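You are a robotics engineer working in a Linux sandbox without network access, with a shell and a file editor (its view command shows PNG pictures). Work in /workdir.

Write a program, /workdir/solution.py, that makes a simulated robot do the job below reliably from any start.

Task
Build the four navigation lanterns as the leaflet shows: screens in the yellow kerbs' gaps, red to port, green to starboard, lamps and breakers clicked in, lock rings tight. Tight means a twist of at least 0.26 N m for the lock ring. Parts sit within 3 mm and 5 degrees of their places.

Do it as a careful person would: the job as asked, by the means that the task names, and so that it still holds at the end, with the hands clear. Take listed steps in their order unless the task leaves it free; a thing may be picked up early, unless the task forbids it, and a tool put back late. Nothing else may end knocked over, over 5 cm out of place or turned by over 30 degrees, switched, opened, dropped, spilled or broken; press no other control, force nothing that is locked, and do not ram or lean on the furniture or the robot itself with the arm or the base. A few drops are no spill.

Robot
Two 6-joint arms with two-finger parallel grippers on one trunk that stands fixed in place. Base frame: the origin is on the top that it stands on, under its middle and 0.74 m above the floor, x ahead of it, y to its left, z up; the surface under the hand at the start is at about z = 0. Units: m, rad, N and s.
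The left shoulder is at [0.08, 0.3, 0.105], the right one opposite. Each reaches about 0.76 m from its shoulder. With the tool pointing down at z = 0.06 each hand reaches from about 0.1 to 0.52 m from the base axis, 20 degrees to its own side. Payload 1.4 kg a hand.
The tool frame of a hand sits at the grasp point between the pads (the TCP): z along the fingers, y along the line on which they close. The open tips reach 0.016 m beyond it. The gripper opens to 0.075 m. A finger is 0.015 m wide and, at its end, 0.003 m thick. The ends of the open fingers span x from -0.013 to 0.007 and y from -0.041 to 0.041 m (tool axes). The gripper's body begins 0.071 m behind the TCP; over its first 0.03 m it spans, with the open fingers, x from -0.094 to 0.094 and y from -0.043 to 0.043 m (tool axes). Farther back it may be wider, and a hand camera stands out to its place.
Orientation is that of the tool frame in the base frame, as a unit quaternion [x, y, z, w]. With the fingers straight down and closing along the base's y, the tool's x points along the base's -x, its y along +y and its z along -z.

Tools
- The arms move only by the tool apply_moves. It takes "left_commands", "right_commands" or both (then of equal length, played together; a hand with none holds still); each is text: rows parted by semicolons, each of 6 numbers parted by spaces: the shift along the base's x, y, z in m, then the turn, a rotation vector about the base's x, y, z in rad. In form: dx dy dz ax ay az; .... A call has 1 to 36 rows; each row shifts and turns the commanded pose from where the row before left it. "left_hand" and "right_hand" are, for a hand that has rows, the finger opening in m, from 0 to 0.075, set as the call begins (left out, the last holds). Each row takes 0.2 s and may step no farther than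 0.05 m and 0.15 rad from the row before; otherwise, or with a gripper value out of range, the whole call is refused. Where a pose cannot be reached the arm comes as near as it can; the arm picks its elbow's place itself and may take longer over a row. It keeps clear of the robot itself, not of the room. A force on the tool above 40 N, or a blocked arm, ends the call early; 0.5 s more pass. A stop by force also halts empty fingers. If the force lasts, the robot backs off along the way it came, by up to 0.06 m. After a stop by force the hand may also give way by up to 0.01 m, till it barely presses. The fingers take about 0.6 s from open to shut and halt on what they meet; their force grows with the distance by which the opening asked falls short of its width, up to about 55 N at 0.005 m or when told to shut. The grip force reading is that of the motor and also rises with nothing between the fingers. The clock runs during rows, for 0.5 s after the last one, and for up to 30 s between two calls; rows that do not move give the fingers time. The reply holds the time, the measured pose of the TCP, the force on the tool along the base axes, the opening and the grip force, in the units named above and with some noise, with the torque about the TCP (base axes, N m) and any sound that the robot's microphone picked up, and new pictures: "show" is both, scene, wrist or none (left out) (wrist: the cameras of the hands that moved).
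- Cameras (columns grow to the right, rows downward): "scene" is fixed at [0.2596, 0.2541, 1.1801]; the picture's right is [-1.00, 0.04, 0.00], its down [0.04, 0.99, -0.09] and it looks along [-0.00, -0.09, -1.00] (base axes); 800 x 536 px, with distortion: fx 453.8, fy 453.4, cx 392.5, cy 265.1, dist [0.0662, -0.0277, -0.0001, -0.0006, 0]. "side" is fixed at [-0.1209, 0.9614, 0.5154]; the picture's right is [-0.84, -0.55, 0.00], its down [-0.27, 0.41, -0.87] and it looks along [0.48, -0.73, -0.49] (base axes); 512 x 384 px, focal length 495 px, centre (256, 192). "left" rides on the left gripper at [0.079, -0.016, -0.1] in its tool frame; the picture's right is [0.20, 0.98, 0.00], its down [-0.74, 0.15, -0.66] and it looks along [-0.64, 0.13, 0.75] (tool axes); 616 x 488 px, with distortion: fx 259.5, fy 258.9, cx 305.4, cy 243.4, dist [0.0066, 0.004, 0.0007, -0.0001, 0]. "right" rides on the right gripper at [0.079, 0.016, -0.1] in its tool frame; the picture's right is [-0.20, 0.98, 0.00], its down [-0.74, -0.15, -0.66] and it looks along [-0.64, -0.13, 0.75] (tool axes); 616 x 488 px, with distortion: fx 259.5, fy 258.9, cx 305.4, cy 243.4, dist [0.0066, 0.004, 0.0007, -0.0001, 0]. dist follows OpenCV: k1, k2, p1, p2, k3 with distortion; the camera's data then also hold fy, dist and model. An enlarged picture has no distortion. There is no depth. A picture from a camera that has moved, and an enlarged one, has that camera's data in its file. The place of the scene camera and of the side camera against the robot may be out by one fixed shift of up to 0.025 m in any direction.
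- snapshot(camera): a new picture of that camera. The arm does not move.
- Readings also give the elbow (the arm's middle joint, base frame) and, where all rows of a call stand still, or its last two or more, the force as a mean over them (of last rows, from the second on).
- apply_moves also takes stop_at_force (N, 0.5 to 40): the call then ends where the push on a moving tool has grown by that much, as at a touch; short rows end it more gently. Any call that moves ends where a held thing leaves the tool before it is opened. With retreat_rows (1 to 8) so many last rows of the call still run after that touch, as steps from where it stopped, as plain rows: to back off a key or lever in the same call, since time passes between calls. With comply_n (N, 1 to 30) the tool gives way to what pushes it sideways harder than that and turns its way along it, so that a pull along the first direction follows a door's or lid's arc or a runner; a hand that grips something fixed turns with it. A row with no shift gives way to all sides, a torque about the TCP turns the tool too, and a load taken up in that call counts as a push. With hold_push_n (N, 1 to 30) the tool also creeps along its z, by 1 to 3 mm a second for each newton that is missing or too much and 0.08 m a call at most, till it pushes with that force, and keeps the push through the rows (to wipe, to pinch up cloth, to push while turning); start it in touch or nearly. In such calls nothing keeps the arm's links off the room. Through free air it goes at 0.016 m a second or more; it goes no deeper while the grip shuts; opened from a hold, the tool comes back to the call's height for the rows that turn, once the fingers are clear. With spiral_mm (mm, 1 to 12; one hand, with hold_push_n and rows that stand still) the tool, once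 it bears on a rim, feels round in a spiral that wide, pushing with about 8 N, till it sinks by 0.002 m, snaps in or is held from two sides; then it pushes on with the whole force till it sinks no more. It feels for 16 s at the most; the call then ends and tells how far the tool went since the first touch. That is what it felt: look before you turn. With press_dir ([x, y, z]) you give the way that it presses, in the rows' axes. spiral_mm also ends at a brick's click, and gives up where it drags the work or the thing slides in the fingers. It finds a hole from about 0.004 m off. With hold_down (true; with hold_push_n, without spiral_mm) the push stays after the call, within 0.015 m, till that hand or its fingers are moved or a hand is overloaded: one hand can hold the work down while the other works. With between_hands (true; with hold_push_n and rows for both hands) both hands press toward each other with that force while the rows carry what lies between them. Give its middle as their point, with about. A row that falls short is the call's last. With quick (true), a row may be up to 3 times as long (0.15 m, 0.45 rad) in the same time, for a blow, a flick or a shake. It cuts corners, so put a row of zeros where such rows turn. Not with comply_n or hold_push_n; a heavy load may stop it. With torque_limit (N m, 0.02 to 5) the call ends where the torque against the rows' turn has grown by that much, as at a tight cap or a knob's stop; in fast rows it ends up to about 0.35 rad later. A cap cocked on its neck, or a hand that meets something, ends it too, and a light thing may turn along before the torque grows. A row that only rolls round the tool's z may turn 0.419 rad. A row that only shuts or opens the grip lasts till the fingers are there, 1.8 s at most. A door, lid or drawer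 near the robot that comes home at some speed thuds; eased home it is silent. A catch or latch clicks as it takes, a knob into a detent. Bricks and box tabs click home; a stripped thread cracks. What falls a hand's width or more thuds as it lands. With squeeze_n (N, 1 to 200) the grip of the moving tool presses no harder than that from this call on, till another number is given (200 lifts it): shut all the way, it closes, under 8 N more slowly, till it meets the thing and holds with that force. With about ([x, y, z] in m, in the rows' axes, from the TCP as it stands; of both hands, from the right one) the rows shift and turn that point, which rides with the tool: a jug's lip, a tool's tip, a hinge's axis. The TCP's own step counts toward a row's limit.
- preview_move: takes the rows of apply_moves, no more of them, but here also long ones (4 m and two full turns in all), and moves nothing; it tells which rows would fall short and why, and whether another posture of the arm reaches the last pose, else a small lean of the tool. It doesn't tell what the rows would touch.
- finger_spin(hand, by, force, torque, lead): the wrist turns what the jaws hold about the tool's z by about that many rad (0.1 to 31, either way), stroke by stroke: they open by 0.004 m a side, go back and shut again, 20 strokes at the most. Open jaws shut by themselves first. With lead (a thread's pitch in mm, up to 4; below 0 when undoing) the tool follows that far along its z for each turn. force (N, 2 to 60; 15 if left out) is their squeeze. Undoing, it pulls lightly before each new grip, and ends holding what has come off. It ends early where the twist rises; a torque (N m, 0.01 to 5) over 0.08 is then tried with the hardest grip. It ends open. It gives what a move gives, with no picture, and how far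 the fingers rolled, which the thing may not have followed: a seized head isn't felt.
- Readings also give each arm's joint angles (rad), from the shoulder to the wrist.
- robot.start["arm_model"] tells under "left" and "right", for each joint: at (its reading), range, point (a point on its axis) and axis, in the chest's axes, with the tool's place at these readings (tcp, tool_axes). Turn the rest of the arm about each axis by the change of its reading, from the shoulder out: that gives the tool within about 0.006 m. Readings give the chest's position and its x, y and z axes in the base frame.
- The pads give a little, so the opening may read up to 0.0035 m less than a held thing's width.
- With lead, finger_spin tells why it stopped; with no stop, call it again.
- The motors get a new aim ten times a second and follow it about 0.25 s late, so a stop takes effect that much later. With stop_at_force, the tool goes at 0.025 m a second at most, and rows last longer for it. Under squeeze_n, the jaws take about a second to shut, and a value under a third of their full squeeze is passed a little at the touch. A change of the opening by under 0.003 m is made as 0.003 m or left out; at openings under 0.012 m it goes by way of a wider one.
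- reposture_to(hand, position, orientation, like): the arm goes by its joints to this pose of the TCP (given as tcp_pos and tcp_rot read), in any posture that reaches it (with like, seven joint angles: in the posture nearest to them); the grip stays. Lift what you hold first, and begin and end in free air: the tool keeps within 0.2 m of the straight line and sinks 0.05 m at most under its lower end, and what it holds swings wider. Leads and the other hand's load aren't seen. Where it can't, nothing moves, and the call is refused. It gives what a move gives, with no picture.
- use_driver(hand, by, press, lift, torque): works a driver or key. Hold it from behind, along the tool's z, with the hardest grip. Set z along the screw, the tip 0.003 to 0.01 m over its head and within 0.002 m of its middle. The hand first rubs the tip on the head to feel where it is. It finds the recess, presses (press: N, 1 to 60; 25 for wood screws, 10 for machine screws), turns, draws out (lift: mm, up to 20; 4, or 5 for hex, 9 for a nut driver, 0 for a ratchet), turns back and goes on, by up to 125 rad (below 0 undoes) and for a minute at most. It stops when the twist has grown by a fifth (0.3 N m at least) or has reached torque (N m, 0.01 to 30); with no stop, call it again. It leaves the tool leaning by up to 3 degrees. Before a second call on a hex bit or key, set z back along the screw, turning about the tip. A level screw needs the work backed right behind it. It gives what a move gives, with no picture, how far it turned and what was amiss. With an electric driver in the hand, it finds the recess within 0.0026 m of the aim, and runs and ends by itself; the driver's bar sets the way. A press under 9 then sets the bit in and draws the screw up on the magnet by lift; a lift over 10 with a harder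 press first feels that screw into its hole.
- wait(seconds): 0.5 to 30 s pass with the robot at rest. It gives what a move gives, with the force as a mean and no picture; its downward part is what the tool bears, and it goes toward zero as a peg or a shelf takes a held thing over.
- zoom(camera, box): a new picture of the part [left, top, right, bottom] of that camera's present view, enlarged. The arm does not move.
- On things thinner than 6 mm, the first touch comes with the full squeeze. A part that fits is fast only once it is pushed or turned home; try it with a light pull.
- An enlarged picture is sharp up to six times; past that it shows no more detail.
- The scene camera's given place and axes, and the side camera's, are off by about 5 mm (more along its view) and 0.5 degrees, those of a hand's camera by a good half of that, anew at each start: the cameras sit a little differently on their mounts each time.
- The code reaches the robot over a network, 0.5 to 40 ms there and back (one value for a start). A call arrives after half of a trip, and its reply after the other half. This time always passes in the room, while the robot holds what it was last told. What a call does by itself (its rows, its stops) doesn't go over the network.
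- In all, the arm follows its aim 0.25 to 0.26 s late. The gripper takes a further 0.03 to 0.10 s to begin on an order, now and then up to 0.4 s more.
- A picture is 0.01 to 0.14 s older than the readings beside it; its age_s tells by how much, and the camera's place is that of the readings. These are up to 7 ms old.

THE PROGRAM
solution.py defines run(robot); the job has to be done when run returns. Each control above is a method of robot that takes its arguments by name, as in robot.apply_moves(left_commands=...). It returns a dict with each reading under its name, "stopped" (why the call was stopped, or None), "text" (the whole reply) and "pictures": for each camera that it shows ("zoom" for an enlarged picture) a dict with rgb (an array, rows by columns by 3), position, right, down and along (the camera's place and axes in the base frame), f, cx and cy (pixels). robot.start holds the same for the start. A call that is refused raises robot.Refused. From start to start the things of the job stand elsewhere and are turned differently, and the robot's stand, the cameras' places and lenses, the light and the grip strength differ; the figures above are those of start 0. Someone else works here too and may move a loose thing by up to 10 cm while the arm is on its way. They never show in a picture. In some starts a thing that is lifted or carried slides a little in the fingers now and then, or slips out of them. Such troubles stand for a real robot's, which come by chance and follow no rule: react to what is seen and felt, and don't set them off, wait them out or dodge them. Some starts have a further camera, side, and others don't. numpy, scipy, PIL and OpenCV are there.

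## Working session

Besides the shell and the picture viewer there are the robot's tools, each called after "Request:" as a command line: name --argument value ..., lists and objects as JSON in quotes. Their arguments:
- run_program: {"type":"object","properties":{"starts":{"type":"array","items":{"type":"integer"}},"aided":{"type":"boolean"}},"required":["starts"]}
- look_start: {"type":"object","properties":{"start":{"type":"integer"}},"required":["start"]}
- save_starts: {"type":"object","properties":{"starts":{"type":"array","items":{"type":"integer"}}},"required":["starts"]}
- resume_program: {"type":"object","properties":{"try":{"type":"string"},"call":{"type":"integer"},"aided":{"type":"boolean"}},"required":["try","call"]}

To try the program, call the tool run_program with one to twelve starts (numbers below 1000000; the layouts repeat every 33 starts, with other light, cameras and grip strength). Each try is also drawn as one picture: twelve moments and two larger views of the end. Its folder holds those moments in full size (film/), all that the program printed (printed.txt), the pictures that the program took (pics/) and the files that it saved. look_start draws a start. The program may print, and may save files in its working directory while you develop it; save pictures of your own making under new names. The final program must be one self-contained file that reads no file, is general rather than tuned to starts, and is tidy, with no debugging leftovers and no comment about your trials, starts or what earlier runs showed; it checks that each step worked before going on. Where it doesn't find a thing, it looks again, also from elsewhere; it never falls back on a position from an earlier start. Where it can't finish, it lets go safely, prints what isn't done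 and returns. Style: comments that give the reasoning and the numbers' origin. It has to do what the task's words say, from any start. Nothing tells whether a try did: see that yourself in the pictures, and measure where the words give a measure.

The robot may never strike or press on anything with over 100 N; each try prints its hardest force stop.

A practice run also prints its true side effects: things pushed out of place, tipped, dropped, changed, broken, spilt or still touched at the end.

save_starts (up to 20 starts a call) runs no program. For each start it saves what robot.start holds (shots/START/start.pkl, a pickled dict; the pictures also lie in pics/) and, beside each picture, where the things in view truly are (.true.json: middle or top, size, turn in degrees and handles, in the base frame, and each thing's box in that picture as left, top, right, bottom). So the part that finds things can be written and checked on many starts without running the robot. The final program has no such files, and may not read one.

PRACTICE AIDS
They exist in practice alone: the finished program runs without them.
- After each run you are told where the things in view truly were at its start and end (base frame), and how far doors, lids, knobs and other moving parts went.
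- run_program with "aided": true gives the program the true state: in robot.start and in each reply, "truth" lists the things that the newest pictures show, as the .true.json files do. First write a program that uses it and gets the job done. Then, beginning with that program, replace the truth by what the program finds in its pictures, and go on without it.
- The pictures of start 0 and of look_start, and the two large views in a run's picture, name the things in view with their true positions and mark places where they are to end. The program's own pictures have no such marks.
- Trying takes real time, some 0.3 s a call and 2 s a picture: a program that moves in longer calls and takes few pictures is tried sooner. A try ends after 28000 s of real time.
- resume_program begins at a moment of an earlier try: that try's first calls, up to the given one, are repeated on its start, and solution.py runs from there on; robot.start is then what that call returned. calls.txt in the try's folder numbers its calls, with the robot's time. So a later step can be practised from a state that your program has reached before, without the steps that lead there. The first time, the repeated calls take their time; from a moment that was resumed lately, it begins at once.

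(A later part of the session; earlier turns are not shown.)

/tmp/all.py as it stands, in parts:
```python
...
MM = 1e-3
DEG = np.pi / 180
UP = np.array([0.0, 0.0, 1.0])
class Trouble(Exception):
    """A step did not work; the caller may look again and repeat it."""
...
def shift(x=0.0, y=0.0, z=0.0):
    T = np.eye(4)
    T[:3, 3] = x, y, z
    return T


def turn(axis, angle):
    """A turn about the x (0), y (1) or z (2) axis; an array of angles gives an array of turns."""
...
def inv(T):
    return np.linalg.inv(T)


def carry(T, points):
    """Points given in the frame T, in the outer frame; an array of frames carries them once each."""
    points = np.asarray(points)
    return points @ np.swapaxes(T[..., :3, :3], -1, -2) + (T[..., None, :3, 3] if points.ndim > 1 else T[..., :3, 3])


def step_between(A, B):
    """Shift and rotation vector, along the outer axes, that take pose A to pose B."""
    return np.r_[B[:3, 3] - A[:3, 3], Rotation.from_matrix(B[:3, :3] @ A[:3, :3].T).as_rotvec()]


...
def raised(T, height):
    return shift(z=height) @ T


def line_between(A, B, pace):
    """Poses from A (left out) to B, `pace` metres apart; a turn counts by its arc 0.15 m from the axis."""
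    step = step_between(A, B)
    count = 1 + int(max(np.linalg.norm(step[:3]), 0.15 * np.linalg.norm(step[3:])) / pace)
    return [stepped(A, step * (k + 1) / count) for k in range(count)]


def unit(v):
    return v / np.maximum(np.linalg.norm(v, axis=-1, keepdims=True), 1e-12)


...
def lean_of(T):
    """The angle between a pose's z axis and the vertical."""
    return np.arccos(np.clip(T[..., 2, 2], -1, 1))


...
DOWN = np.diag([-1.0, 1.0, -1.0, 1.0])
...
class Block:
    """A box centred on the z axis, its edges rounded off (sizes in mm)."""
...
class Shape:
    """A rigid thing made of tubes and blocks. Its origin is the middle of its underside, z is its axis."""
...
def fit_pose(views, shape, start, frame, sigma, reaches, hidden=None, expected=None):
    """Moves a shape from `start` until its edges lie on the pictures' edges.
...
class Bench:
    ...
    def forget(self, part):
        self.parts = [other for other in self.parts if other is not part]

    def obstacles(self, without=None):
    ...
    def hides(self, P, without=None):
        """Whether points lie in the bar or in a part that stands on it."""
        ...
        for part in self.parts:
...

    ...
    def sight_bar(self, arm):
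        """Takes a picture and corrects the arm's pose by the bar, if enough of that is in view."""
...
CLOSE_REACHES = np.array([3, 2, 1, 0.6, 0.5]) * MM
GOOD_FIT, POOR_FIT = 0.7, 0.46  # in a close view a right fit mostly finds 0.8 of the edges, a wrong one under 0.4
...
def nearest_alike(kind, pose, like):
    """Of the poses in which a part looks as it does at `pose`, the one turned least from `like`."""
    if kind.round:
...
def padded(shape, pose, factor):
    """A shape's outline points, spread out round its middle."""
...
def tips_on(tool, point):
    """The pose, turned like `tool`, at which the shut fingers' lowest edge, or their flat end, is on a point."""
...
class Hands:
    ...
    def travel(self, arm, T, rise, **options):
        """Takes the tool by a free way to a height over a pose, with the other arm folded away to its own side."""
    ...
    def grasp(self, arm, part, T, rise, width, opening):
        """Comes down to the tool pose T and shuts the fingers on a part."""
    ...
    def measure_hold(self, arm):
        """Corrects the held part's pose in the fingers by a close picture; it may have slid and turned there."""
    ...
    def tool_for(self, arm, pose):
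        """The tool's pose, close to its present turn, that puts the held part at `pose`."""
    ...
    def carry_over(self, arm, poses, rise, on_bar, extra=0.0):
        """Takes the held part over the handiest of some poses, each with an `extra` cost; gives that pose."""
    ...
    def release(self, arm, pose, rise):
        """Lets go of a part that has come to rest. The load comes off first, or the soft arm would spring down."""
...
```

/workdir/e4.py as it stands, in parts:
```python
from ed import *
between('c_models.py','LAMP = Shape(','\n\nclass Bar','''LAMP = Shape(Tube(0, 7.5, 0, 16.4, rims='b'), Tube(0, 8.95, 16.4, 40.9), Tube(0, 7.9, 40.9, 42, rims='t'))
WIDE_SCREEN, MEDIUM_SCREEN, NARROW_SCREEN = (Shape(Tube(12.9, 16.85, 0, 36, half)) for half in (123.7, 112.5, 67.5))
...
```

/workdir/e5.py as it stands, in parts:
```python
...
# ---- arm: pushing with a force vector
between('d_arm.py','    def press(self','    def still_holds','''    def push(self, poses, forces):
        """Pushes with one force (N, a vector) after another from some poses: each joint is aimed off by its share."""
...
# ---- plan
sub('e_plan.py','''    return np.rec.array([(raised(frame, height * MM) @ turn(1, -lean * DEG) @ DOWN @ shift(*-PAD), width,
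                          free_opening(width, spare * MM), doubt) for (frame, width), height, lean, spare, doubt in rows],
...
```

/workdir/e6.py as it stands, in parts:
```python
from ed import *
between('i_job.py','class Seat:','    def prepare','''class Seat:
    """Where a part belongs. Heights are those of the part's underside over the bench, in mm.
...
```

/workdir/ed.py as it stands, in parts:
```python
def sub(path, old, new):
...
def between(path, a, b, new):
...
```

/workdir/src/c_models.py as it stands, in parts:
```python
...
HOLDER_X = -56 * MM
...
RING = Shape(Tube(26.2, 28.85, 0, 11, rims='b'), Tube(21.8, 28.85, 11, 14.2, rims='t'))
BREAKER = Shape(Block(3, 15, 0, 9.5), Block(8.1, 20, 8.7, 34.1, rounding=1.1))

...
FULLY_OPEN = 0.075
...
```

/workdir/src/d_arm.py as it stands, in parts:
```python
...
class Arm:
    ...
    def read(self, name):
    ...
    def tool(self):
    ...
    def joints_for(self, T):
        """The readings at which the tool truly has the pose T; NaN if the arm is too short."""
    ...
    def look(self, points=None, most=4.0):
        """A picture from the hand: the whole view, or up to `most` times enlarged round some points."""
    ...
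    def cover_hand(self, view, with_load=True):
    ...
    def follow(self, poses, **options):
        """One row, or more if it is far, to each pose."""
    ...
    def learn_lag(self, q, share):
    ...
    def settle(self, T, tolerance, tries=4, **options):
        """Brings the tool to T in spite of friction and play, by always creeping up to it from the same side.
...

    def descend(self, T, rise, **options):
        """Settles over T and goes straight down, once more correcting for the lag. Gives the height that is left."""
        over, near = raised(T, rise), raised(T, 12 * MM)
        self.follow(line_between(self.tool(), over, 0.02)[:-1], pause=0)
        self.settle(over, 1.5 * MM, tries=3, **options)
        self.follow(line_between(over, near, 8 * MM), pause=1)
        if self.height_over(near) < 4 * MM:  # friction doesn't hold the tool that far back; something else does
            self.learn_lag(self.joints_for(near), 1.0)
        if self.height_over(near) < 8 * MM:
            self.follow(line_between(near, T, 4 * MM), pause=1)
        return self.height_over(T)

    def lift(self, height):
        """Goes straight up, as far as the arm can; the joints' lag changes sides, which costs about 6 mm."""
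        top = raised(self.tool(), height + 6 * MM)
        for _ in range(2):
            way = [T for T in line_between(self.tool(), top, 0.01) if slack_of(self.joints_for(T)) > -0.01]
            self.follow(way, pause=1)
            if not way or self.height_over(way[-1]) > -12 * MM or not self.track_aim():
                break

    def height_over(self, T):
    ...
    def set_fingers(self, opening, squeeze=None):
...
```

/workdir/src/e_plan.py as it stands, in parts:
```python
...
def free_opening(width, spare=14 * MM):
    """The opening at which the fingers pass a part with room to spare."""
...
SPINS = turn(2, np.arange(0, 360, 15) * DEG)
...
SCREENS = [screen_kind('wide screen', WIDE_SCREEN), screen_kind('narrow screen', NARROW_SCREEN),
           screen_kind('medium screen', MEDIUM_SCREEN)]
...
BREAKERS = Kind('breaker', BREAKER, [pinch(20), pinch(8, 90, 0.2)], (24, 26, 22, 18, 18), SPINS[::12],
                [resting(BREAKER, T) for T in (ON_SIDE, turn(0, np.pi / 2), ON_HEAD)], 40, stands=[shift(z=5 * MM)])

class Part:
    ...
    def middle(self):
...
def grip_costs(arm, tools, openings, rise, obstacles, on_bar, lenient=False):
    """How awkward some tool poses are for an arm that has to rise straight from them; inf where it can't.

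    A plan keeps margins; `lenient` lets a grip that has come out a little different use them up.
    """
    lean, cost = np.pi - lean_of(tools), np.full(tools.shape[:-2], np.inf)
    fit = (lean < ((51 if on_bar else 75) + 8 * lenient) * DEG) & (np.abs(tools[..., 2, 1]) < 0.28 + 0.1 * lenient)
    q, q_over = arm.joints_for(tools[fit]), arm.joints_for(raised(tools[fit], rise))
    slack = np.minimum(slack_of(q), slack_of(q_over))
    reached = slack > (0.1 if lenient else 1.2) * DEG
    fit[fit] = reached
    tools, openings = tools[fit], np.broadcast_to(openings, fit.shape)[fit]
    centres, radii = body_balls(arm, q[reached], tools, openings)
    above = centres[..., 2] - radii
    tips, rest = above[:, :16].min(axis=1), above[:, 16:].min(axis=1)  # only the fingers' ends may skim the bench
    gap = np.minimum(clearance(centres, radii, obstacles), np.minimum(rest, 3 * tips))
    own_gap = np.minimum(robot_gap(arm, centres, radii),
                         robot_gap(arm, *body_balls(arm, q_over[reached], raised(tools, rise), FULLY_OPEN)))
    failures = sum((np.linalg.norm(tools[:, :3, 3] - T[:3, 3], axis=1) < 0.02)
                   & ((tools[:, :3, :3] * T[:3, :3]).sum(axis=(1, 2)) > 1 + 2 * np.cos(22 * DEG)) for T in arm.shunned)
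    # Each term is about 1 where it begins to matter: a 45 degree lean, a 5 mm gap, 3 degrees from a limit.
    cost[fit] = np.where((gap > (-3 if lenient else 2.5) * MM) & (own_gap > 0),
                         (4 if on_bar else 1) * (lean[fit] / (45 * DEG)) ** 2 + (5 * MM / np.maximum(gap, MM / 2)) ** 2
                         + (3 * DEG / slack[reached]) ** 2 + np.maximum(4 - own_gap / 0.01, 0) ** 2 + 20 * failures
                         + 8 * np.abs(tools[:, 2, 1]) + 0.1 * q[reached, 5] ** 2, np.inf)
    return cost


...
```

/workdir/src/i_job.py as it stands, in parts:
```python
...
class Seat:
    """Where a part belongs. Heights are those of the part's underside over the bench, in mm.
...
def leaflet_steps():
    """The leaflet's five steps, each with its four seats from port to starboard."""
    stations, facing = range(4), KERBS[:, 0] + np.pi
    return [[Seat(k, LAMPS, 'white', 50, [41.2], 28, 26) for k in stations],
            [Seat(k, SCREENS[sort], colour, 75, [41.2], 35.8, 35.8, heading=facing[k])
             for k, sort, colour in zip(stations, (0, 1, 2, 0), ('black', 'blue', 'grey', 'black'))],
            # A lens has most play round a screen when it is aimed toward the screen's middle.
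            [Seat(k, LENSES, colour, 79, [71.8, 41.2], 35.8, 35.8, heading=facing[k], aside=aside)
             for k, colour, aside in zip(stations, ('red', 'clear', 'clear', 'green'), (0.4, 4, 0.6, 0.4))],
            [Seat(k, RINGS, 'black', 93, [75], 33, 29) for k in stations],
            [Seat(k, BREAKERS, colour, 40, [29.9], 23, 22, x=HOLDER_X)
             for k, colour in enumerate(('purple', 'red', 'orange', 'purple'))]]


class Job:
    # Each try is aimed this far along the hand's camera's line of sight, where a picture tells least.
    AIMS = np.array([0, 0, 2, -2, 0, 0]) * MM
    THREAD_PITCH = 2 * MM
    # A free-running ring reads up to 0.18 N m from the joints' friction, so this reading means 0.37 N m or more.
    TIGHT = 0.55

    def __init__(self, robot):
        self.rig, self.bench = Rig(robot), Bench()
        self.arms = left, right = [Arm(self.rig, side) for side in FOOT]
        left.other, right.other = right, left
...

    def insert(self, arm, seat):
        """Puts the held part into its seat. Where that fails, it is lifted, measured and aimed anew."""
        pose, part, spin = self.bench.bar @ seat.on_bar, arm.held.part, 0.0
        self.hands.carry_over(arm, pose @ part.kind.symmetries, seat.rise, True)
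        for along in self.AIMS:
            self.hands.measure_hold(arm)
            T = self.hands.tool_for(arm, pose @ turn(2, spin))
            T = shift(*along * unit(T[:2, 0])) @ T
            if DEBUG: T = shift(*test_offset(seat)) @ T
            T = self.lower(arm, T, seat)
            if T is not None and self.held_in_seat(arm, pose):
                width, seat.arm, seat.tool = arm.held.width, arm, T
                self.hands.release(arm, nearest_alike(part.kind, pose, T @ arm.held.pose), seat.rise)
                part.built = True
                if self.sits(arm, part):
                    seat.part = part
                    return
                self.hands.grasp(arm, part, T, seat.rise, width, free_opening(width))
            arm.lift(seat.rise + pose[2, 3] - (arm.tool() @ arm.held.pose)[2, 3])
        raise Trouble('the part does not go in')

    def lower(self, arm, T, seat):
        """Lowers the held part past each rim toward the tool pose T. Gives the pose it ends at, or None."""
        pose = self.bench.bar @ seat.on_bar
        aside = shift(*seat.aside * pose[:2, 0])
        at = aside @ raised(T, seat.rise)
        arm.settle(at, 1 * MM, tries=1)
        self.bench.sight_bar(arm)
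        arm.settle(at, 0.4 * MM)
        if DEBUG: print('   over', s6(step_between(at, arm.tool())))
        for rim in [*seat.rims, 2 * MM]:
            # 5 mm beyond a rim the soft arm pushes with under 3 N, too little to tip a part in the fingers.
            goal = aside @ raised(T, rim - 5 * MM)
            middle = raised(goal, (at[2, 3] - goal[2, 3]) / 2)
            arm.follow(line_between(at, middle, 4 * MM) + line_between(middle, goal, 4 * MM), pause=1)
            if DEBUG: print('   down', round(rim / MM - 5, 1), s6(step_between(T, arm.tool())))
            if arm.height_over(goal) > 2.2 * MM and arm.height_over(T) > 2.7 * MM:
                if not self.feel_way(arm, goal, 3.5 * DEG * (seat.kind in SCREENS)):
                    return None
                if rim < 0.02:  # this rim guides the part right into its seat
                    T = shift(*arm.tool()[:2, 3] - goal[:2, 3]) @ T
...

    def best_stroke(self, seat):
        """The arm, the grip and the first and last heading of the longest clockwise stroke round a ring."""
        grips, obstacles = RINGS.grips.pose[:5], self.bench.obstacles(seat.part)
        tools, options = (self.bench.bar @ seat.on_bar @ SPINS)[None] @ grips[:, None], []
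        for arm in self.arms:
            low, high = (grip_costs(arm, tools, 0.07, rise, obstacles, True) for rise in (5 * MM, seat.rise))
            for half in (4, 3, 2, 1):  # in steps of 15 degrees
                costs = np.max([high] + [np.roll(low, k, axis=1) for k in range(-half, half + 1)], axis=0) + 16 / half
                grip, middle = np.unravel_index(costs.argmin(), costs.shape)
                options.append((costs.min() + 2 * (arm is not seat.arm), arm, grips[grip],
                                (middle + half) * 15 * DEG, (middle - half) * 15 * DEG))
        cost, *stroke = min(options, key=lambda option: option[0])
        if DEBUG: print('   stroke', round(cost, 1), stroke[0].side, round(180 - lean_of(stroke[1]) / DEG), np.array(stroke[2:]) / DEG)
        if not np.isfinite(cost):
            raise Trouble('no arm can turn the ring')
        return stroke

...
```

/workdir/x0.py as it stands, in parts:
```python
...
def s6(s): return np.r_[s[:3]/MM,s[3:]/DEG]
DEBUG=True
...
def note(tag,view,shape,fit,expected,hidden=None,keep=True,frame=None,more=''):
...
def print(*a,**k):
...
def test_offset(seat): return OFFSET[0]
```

```bash
cd /workdir && cat > /tmp/e.py <<'E'
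from ed import *
sub('c_models.py',"Shape(Block(3, 15, 0, 9.5), Block(8.1, 20, 8.7, 34.1, rounding=1.1))","Shape(Block(2, 15, 0, 9.1), Block(8, 20, 8.3, 33.7, rounding=0.55))")
sub('e_plan.py',"stands=[shift(z=5 * MM)]","stands=[shift(z=5.4 * MM)]")
sub('i_job.py',"40, [29.9], 23, 22, x=HOLDER_X","40, [29.9], 23.4, 22.4, x=HOLDER_X")
sub('e_plan.py',"""    cost[fit] = np.where((gap > (-3 if lenient else 2.5) * MM) & (own_gap > 0),
                         (4 if on_bar else 1) * (lean[fit] / (45 * DEG)) ** 2 + (5 * MM / np.maximum(gap, MM / 2)) ** 2
""","""    # At a seat a lean matters more: a part that is held from the side tips in the fingers when it meets a rim.
    leaning = (lean[fit] / (45 * DEG)) ** 2 + on_bar * ((lean[fit] / (26 * DEG)) ** 2 + (lean[fit] / (28 * DEG)) ** 6)
    cost[fit] = np.where((gap > (-3 if lenient else 2.5) * MM) & (own_gap > 0),
                         leaning + (5 * MM / np.maximum(gap, MM / 2)) ** 2
""")
between('d_arm.py',"    def descend(self","    def lift(self",'''    def glide(self, start, end):
        """Goes straight down, and learns from where it arrives how the joints lag. Gives the height that is left."""
        self.follow(line_between(start, end, 6 * MM), pause=1)
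        left = self.height_over(end)
        if left < 4 * MM:  # friction doesn't hold the tool back farther than that; something else does
            self.learn_lag(self.joints_for(end), 0.9)
        return left

    def descend(self, T, rise, **options):
        """Settles over T and goes straight down to it. Gives the height that is left."""
        over, near = raised(T, rise), raised(T, 12 * MM)
        self.follow(line_between(self.tool(), over, 0.02)[:-1], pause=0)
        self.settle(over, 1.5 * MM, tries=3, **options)
        if self.glide(over, near) < 8 * MM:
            self.follow(line_between(near, T, 4 * MM), pause=1)
        return self.height_over(T)

''')
sub('i_job.py',"""            [Seat(k, SCREENS[sort], colour, 75, [41.2], 35.8, 35.8, heading=facing[k])
""","""            [Seat(k, SCREENS[sort], colour, 75, [41.2], 35.8, 35.8, heading=facing[k], aside=0.8 if sort == 1 else 0.2)
""")
sub('i_job.py',"np.array([0, 0, 2, -2, 0, 0]) * MM","np.array([0, -1.2, 1.2, 0, -2.5, 2.5]) * MM")
between('i_job.py',"    def insert(self","    def best_stroke",'''    def insert(self, arm, seat):
        """Puts the held part into its seat. Where that fails, it is lifted, measured and aimed anew."""
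        pose, part = self.bench.bar @ seat.on_bar, arm.held.part
        self.hands.carry_over(arm, pose @ part.kind.symmetries, seat.rise, True)
        for along in self.AIMS:
            self.hands.measure_hold(arm)
            self.rig.snapped = False
            T = self.hands.tool_for(arm, pose)
            T = shift(*along * unit(T[:2, 0])) @ T
            if DEBUG: T = shift(*test_offset(seat)) @ T
            T = self.lower(arm, T, seat)
            if T is not None and self.held_in_seat(arm, seat):
                width, seat.arm, seat.tool = arm.held.width, arm, T
                self.hands.release(arm, nearest_alike(part.kind, pose, T @ arm.held.pose), seat.rise)
                part.built = True
                if self.sits(arm, part):
                    seat.part = part
                    return
                self.hands.grasp(arm, part, T, seat.rise, width, free_opening(width))
            arm.lift(seat.rise + pose[2, 3] - (arm.tool() @ arm.held.pose)[2, 3])
        raise Trouble('the part does not go in')

    def lower(self, arm, T, seat):
        """Lowers the held part past each rim toward the tool pose T. Gives the pose it ends at, or None."""
        pose = self.bench.bar @ seat.on_bar
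        aside = shift(*seat.aside * pose[:2, 0])
        at = aside @ raised(T, seat.rise)
        arm.settle(at, 1 * MM, tries=1)
        self.bench.sight_bar(arm)
        arm.settle(at, 0.4 * MM)
        if DEBUG: print('   over', s6(step_between(at, arm.tool())))
        for rim in [*seat.rims, 2 * MM]:
            for stop in (aside @ raised(T, rim + above) for above in (16 * MM, 9 * MM, 3.5 * MM)):
                if rim in seat.rims and at[2, 3] - stop[2, 3] > 4 * MM and arm.height_over(at) < 4 * MM:
                    arm.glide(at, stop)
                    at = stop
            # 5 mm beyond a rim the soft arm pushes with under 3 N, too little to tip a part in the fingers.
            goal = aside @ raised(T, rim - 5 * MM)
            arm.follow(line_between(at, goal, 2.5 * MM), pause=1)
            if DEBUG: print('   down', round(rim / MM - 5, 1), s6(step_between(T, arm.tool())))
            if arm.height_over(goal) > 2.2 * MM and arm.height_over(T) > 2.7 * MM:
                if not self.feel_way(arm, goal, seat):
                    return None
                if rim < 0.02:  # this rim guides the part right into its seat
                    T = shift(*arm.tool()[:2, 3] - goal[:2, 3]) @ T
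            at, aside = goal, np.eye(4)
        return T if arm.height_over(T) < 3.2 * MM else None

    @staticmethod
    def feel_way(arm, T, seat):
        """Slides a part that hangs on a rim over T round and round, pressing lightly, until it drops in.

        It begins to slide at a sideways push of about 1 N, and then 2 mm farther out for each newton more. The push
        grows so slowly that the spiral's turns lie closer together than a seat is wide. A screen is twisted, too.
        """
        T = raised(T, arm.height_over(T))
        axis = shift(*(T @ arm.held.pose)[:3, 3])
        for first in range(0, 4 if seat.kind is BREAKERS else 8, 2):
            turns = first + np.arange(1, 17) / 8
            twists = 2.5 * DEG * (seat.kind in SCREENS) * np.sin(2 * np.pi * turns * 1.6)
            push = (0.75 + 0.15 * turns) * np.exp(2j * np.pi * turns)
            arm.push([*axis @ turn(2, twists) @ inv(axis) @ T, T, T],
                     [*np.c_[push.real, push.imag, np.full(16, -1.7)], -2.5 * UP, -3 * UP])
            if DEBUG: print('   feel', first, s6(step_between(T, arm.tool())))
            if arm.height_over(T) < -2.5 * MM or arm.height_over(raised(T @ inv(T @ arm.held.pose), 0)) < -1:
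                return True
        return False

    def held_in_seat(self, arm, seat):
        """Whether the part is down in its seat; on a rim it may have slid or tipped in the fingers instead."""
        self.bench.sight_bar(arm)
        self.hands.measure_hold(arm)
        stands, pose = arm.tool() @ arm.held.pose, self.bench.bar @ seat.on_bar
        if DEBUG: print('   in seat', s6(step_between(nearest_alike(arm.held.part.kind, pose, stands), stands)))
        high = carry(stands, arm.held.shape.middle)[2] - carry(pose, arm.held.shape.middle)[2]
        foot = min(carry(stands, [(0, 0, 0), (0, 0, arm.held.shape.height)]), key=lambda end: end[2])
        aside = (foot - pose[:3, 3]) @ arm.tool()[:3, 1]  # across the camera's line of sight, where a picture tells most
        return high < 3.5 * MM and abs(aside) < (1.8 if seat.kind is BREAKERS else 3) * MM

    def sits(self, arm, part):
        """Whether a part on the bar is seen in its place."""
        for _ in range(2):
            view = arm.look(padded(part.shape, part.pose, 1.3))
            arm.cover_hand(view)
            hidden = lambda P: self.bench.hides(P, part)
            fits = [fit_pose([view], part.shape, raised(part.pose, height), shift(*part.middle()),
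                             [1.5 * MM, 1.5 * MM, 3 * MM, 2 * DEG, 2 * DEG, 6 * DEG], CLOSE_REACHES, hidden, part.pose)
                    for height in (0, 5 * MM)]
            fit = max(fits, key=lambda fit: fit.support + 0.05 * (fit is fits[0]))
            if DEBUG: note('seated', view, part.shape, fit, part.pose, hidden, more=[round(f.support, 2) for f in fits])
            moved = np.linalg.norm(carry(fit.pose, part.shape.middle) - part.middle())
            spin = 0 if part.kind.round else step_between(part.pose, fit.pose)[5]
            # The edges of an empty holder alone give a breaker's fit up to 0.5.
            if (fit.support > (0.58 if part.kind is BREAKERS else POOR_FIT) and moved < 3.2 * MM
                    and abs(spin) < (4 if part.kind in SCREENS else 10) * DEG):
                return True
            self.bench.sight_bar(arm)
        return False

    def best_press(self, seat):
        """The arm and the tool pose for pressing on a part's top: upright, and as near as may be to where a hand is."""
        top = raised(self.bench.bar @ seat.on_bar, seat.part.shape.height)
        turned = [*top @ SPINS @ DOWN, *top @ SPINS @ turn(1, 15 * DEG) @ DOWN, *top @ SPINS @ turn(1, -15 * DEG) @ DOWN]
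        tools, options = np.array([tips_on(T, top[:3, 3]) for T in [seat.tool, *turned]]), []
        for arm in self.arms:
            away = np.array([np.linalg.norm(step_between(arm.tool(), T)[3:]) for T in tools])
            costs = (grip_costs(arm, tools, 4 * MM, 0.02, self.bench.obstacles(seat.part), True) + 2 * (arm is not seat.arm)
                     + ((np.pi - lean_of(tools)) / (8 * DEG)) ** 2 + 1.5 * (away > 4 * DEG) + 0.3 * away)
            if seat.kind is BREAKERS:  # the two tips should stand side by side along its narrow top
                costs += 4 * (tools[:, :3, 1] @ top[:3, 0]) ** 2
            options.append((costs.min(), arm, tools[costs.argmin()]))
        cost, arm, T = min(options, key=lambda option: option[0])
        if not np.isfinite(cost):
            raise Trouble('no arm can press the part in')
        return arm, T

    def click(self, seat):
        """Presses a lamp or a breaker home with the fingers' tips, harder and harder until it snaps."""
        if not self.rig.snapped:
            arm, T = self.best_press(seat)
            if not 5 * MM < arm.height_over(T) < 0.05 or np.linalg.norm(step_between(arm.tool(), T)[[0, 1, 3, 4, 5]]
                                                                       / [0.03, 0.03, 0.07, 0.07, 0.07]) > 1:
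                self.hands.travel(arm, T, 0.02)
                self.bench.sight_bar(arm)
            arm.set_fingers(4 * MM, 200)
            arm.settle(raised(T, 8 * MM), 0.6 * MM)
            arm.follow([raised(T, 5 * MM), raised(T, 2 * MM), T])
            force, slid_off = 0, False
            # They snap at 16 to 26 N, and the robot stops by itself at 40 N.
            while not (self.rig.snapped or slid_off) and force < 44 and arm.read('ft_force')[2] < 32:
                force, before = max(force + 4, 12), force
                arm.push([T] * 4, -np.outer(np.linspace(before, force, 5)[1:], UP))
                slid_off = np.linalg.norm(step_between(T, arm.tool())[:3]) > 7 * MM
                if DEBUG: print('   press', force, s6(step_between(T, arm.tool())), arm.read('ft_force'))
            arm.push([T] * 4, -np.outer(np.linspace(force, 0, 5)[1:], UP))
            arm.lift(0.02)
            if not self.rig.snapped:
                arm.shunned.append(T)
                self.take_stock(arm, seat)
                raise Trouble('the part does not click in')
        seat.part.pose = raised(seat.part.pose, -seat.sink)

    def take_stock(self, arm, seat):
        """After a failure at a seat: forgets its part if that is no longer there."""
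        arm.set_fingers(FULLY_OPEN / 2)
        if not self.sits(arm, seat.part):
            self.bench.forget(seat.part)
            seat.part = None

''')
sub('i_job.py'," or arm.height_over(raised(T @ inv(T @ arm.held.pose), 0)) < -1:",":")
E
python /tmp/e.py 2>&1 || (cp /tmp/e.py e_tmp.py && python e_tmp.py); python build.py x0.py
```

```text
(no output)
```

```bash
cd /workdir && grep -c "def glide\|def best_press" solution.py; python -m pyflakes solution.py 2>/dev/null | head
```

```text
2
```

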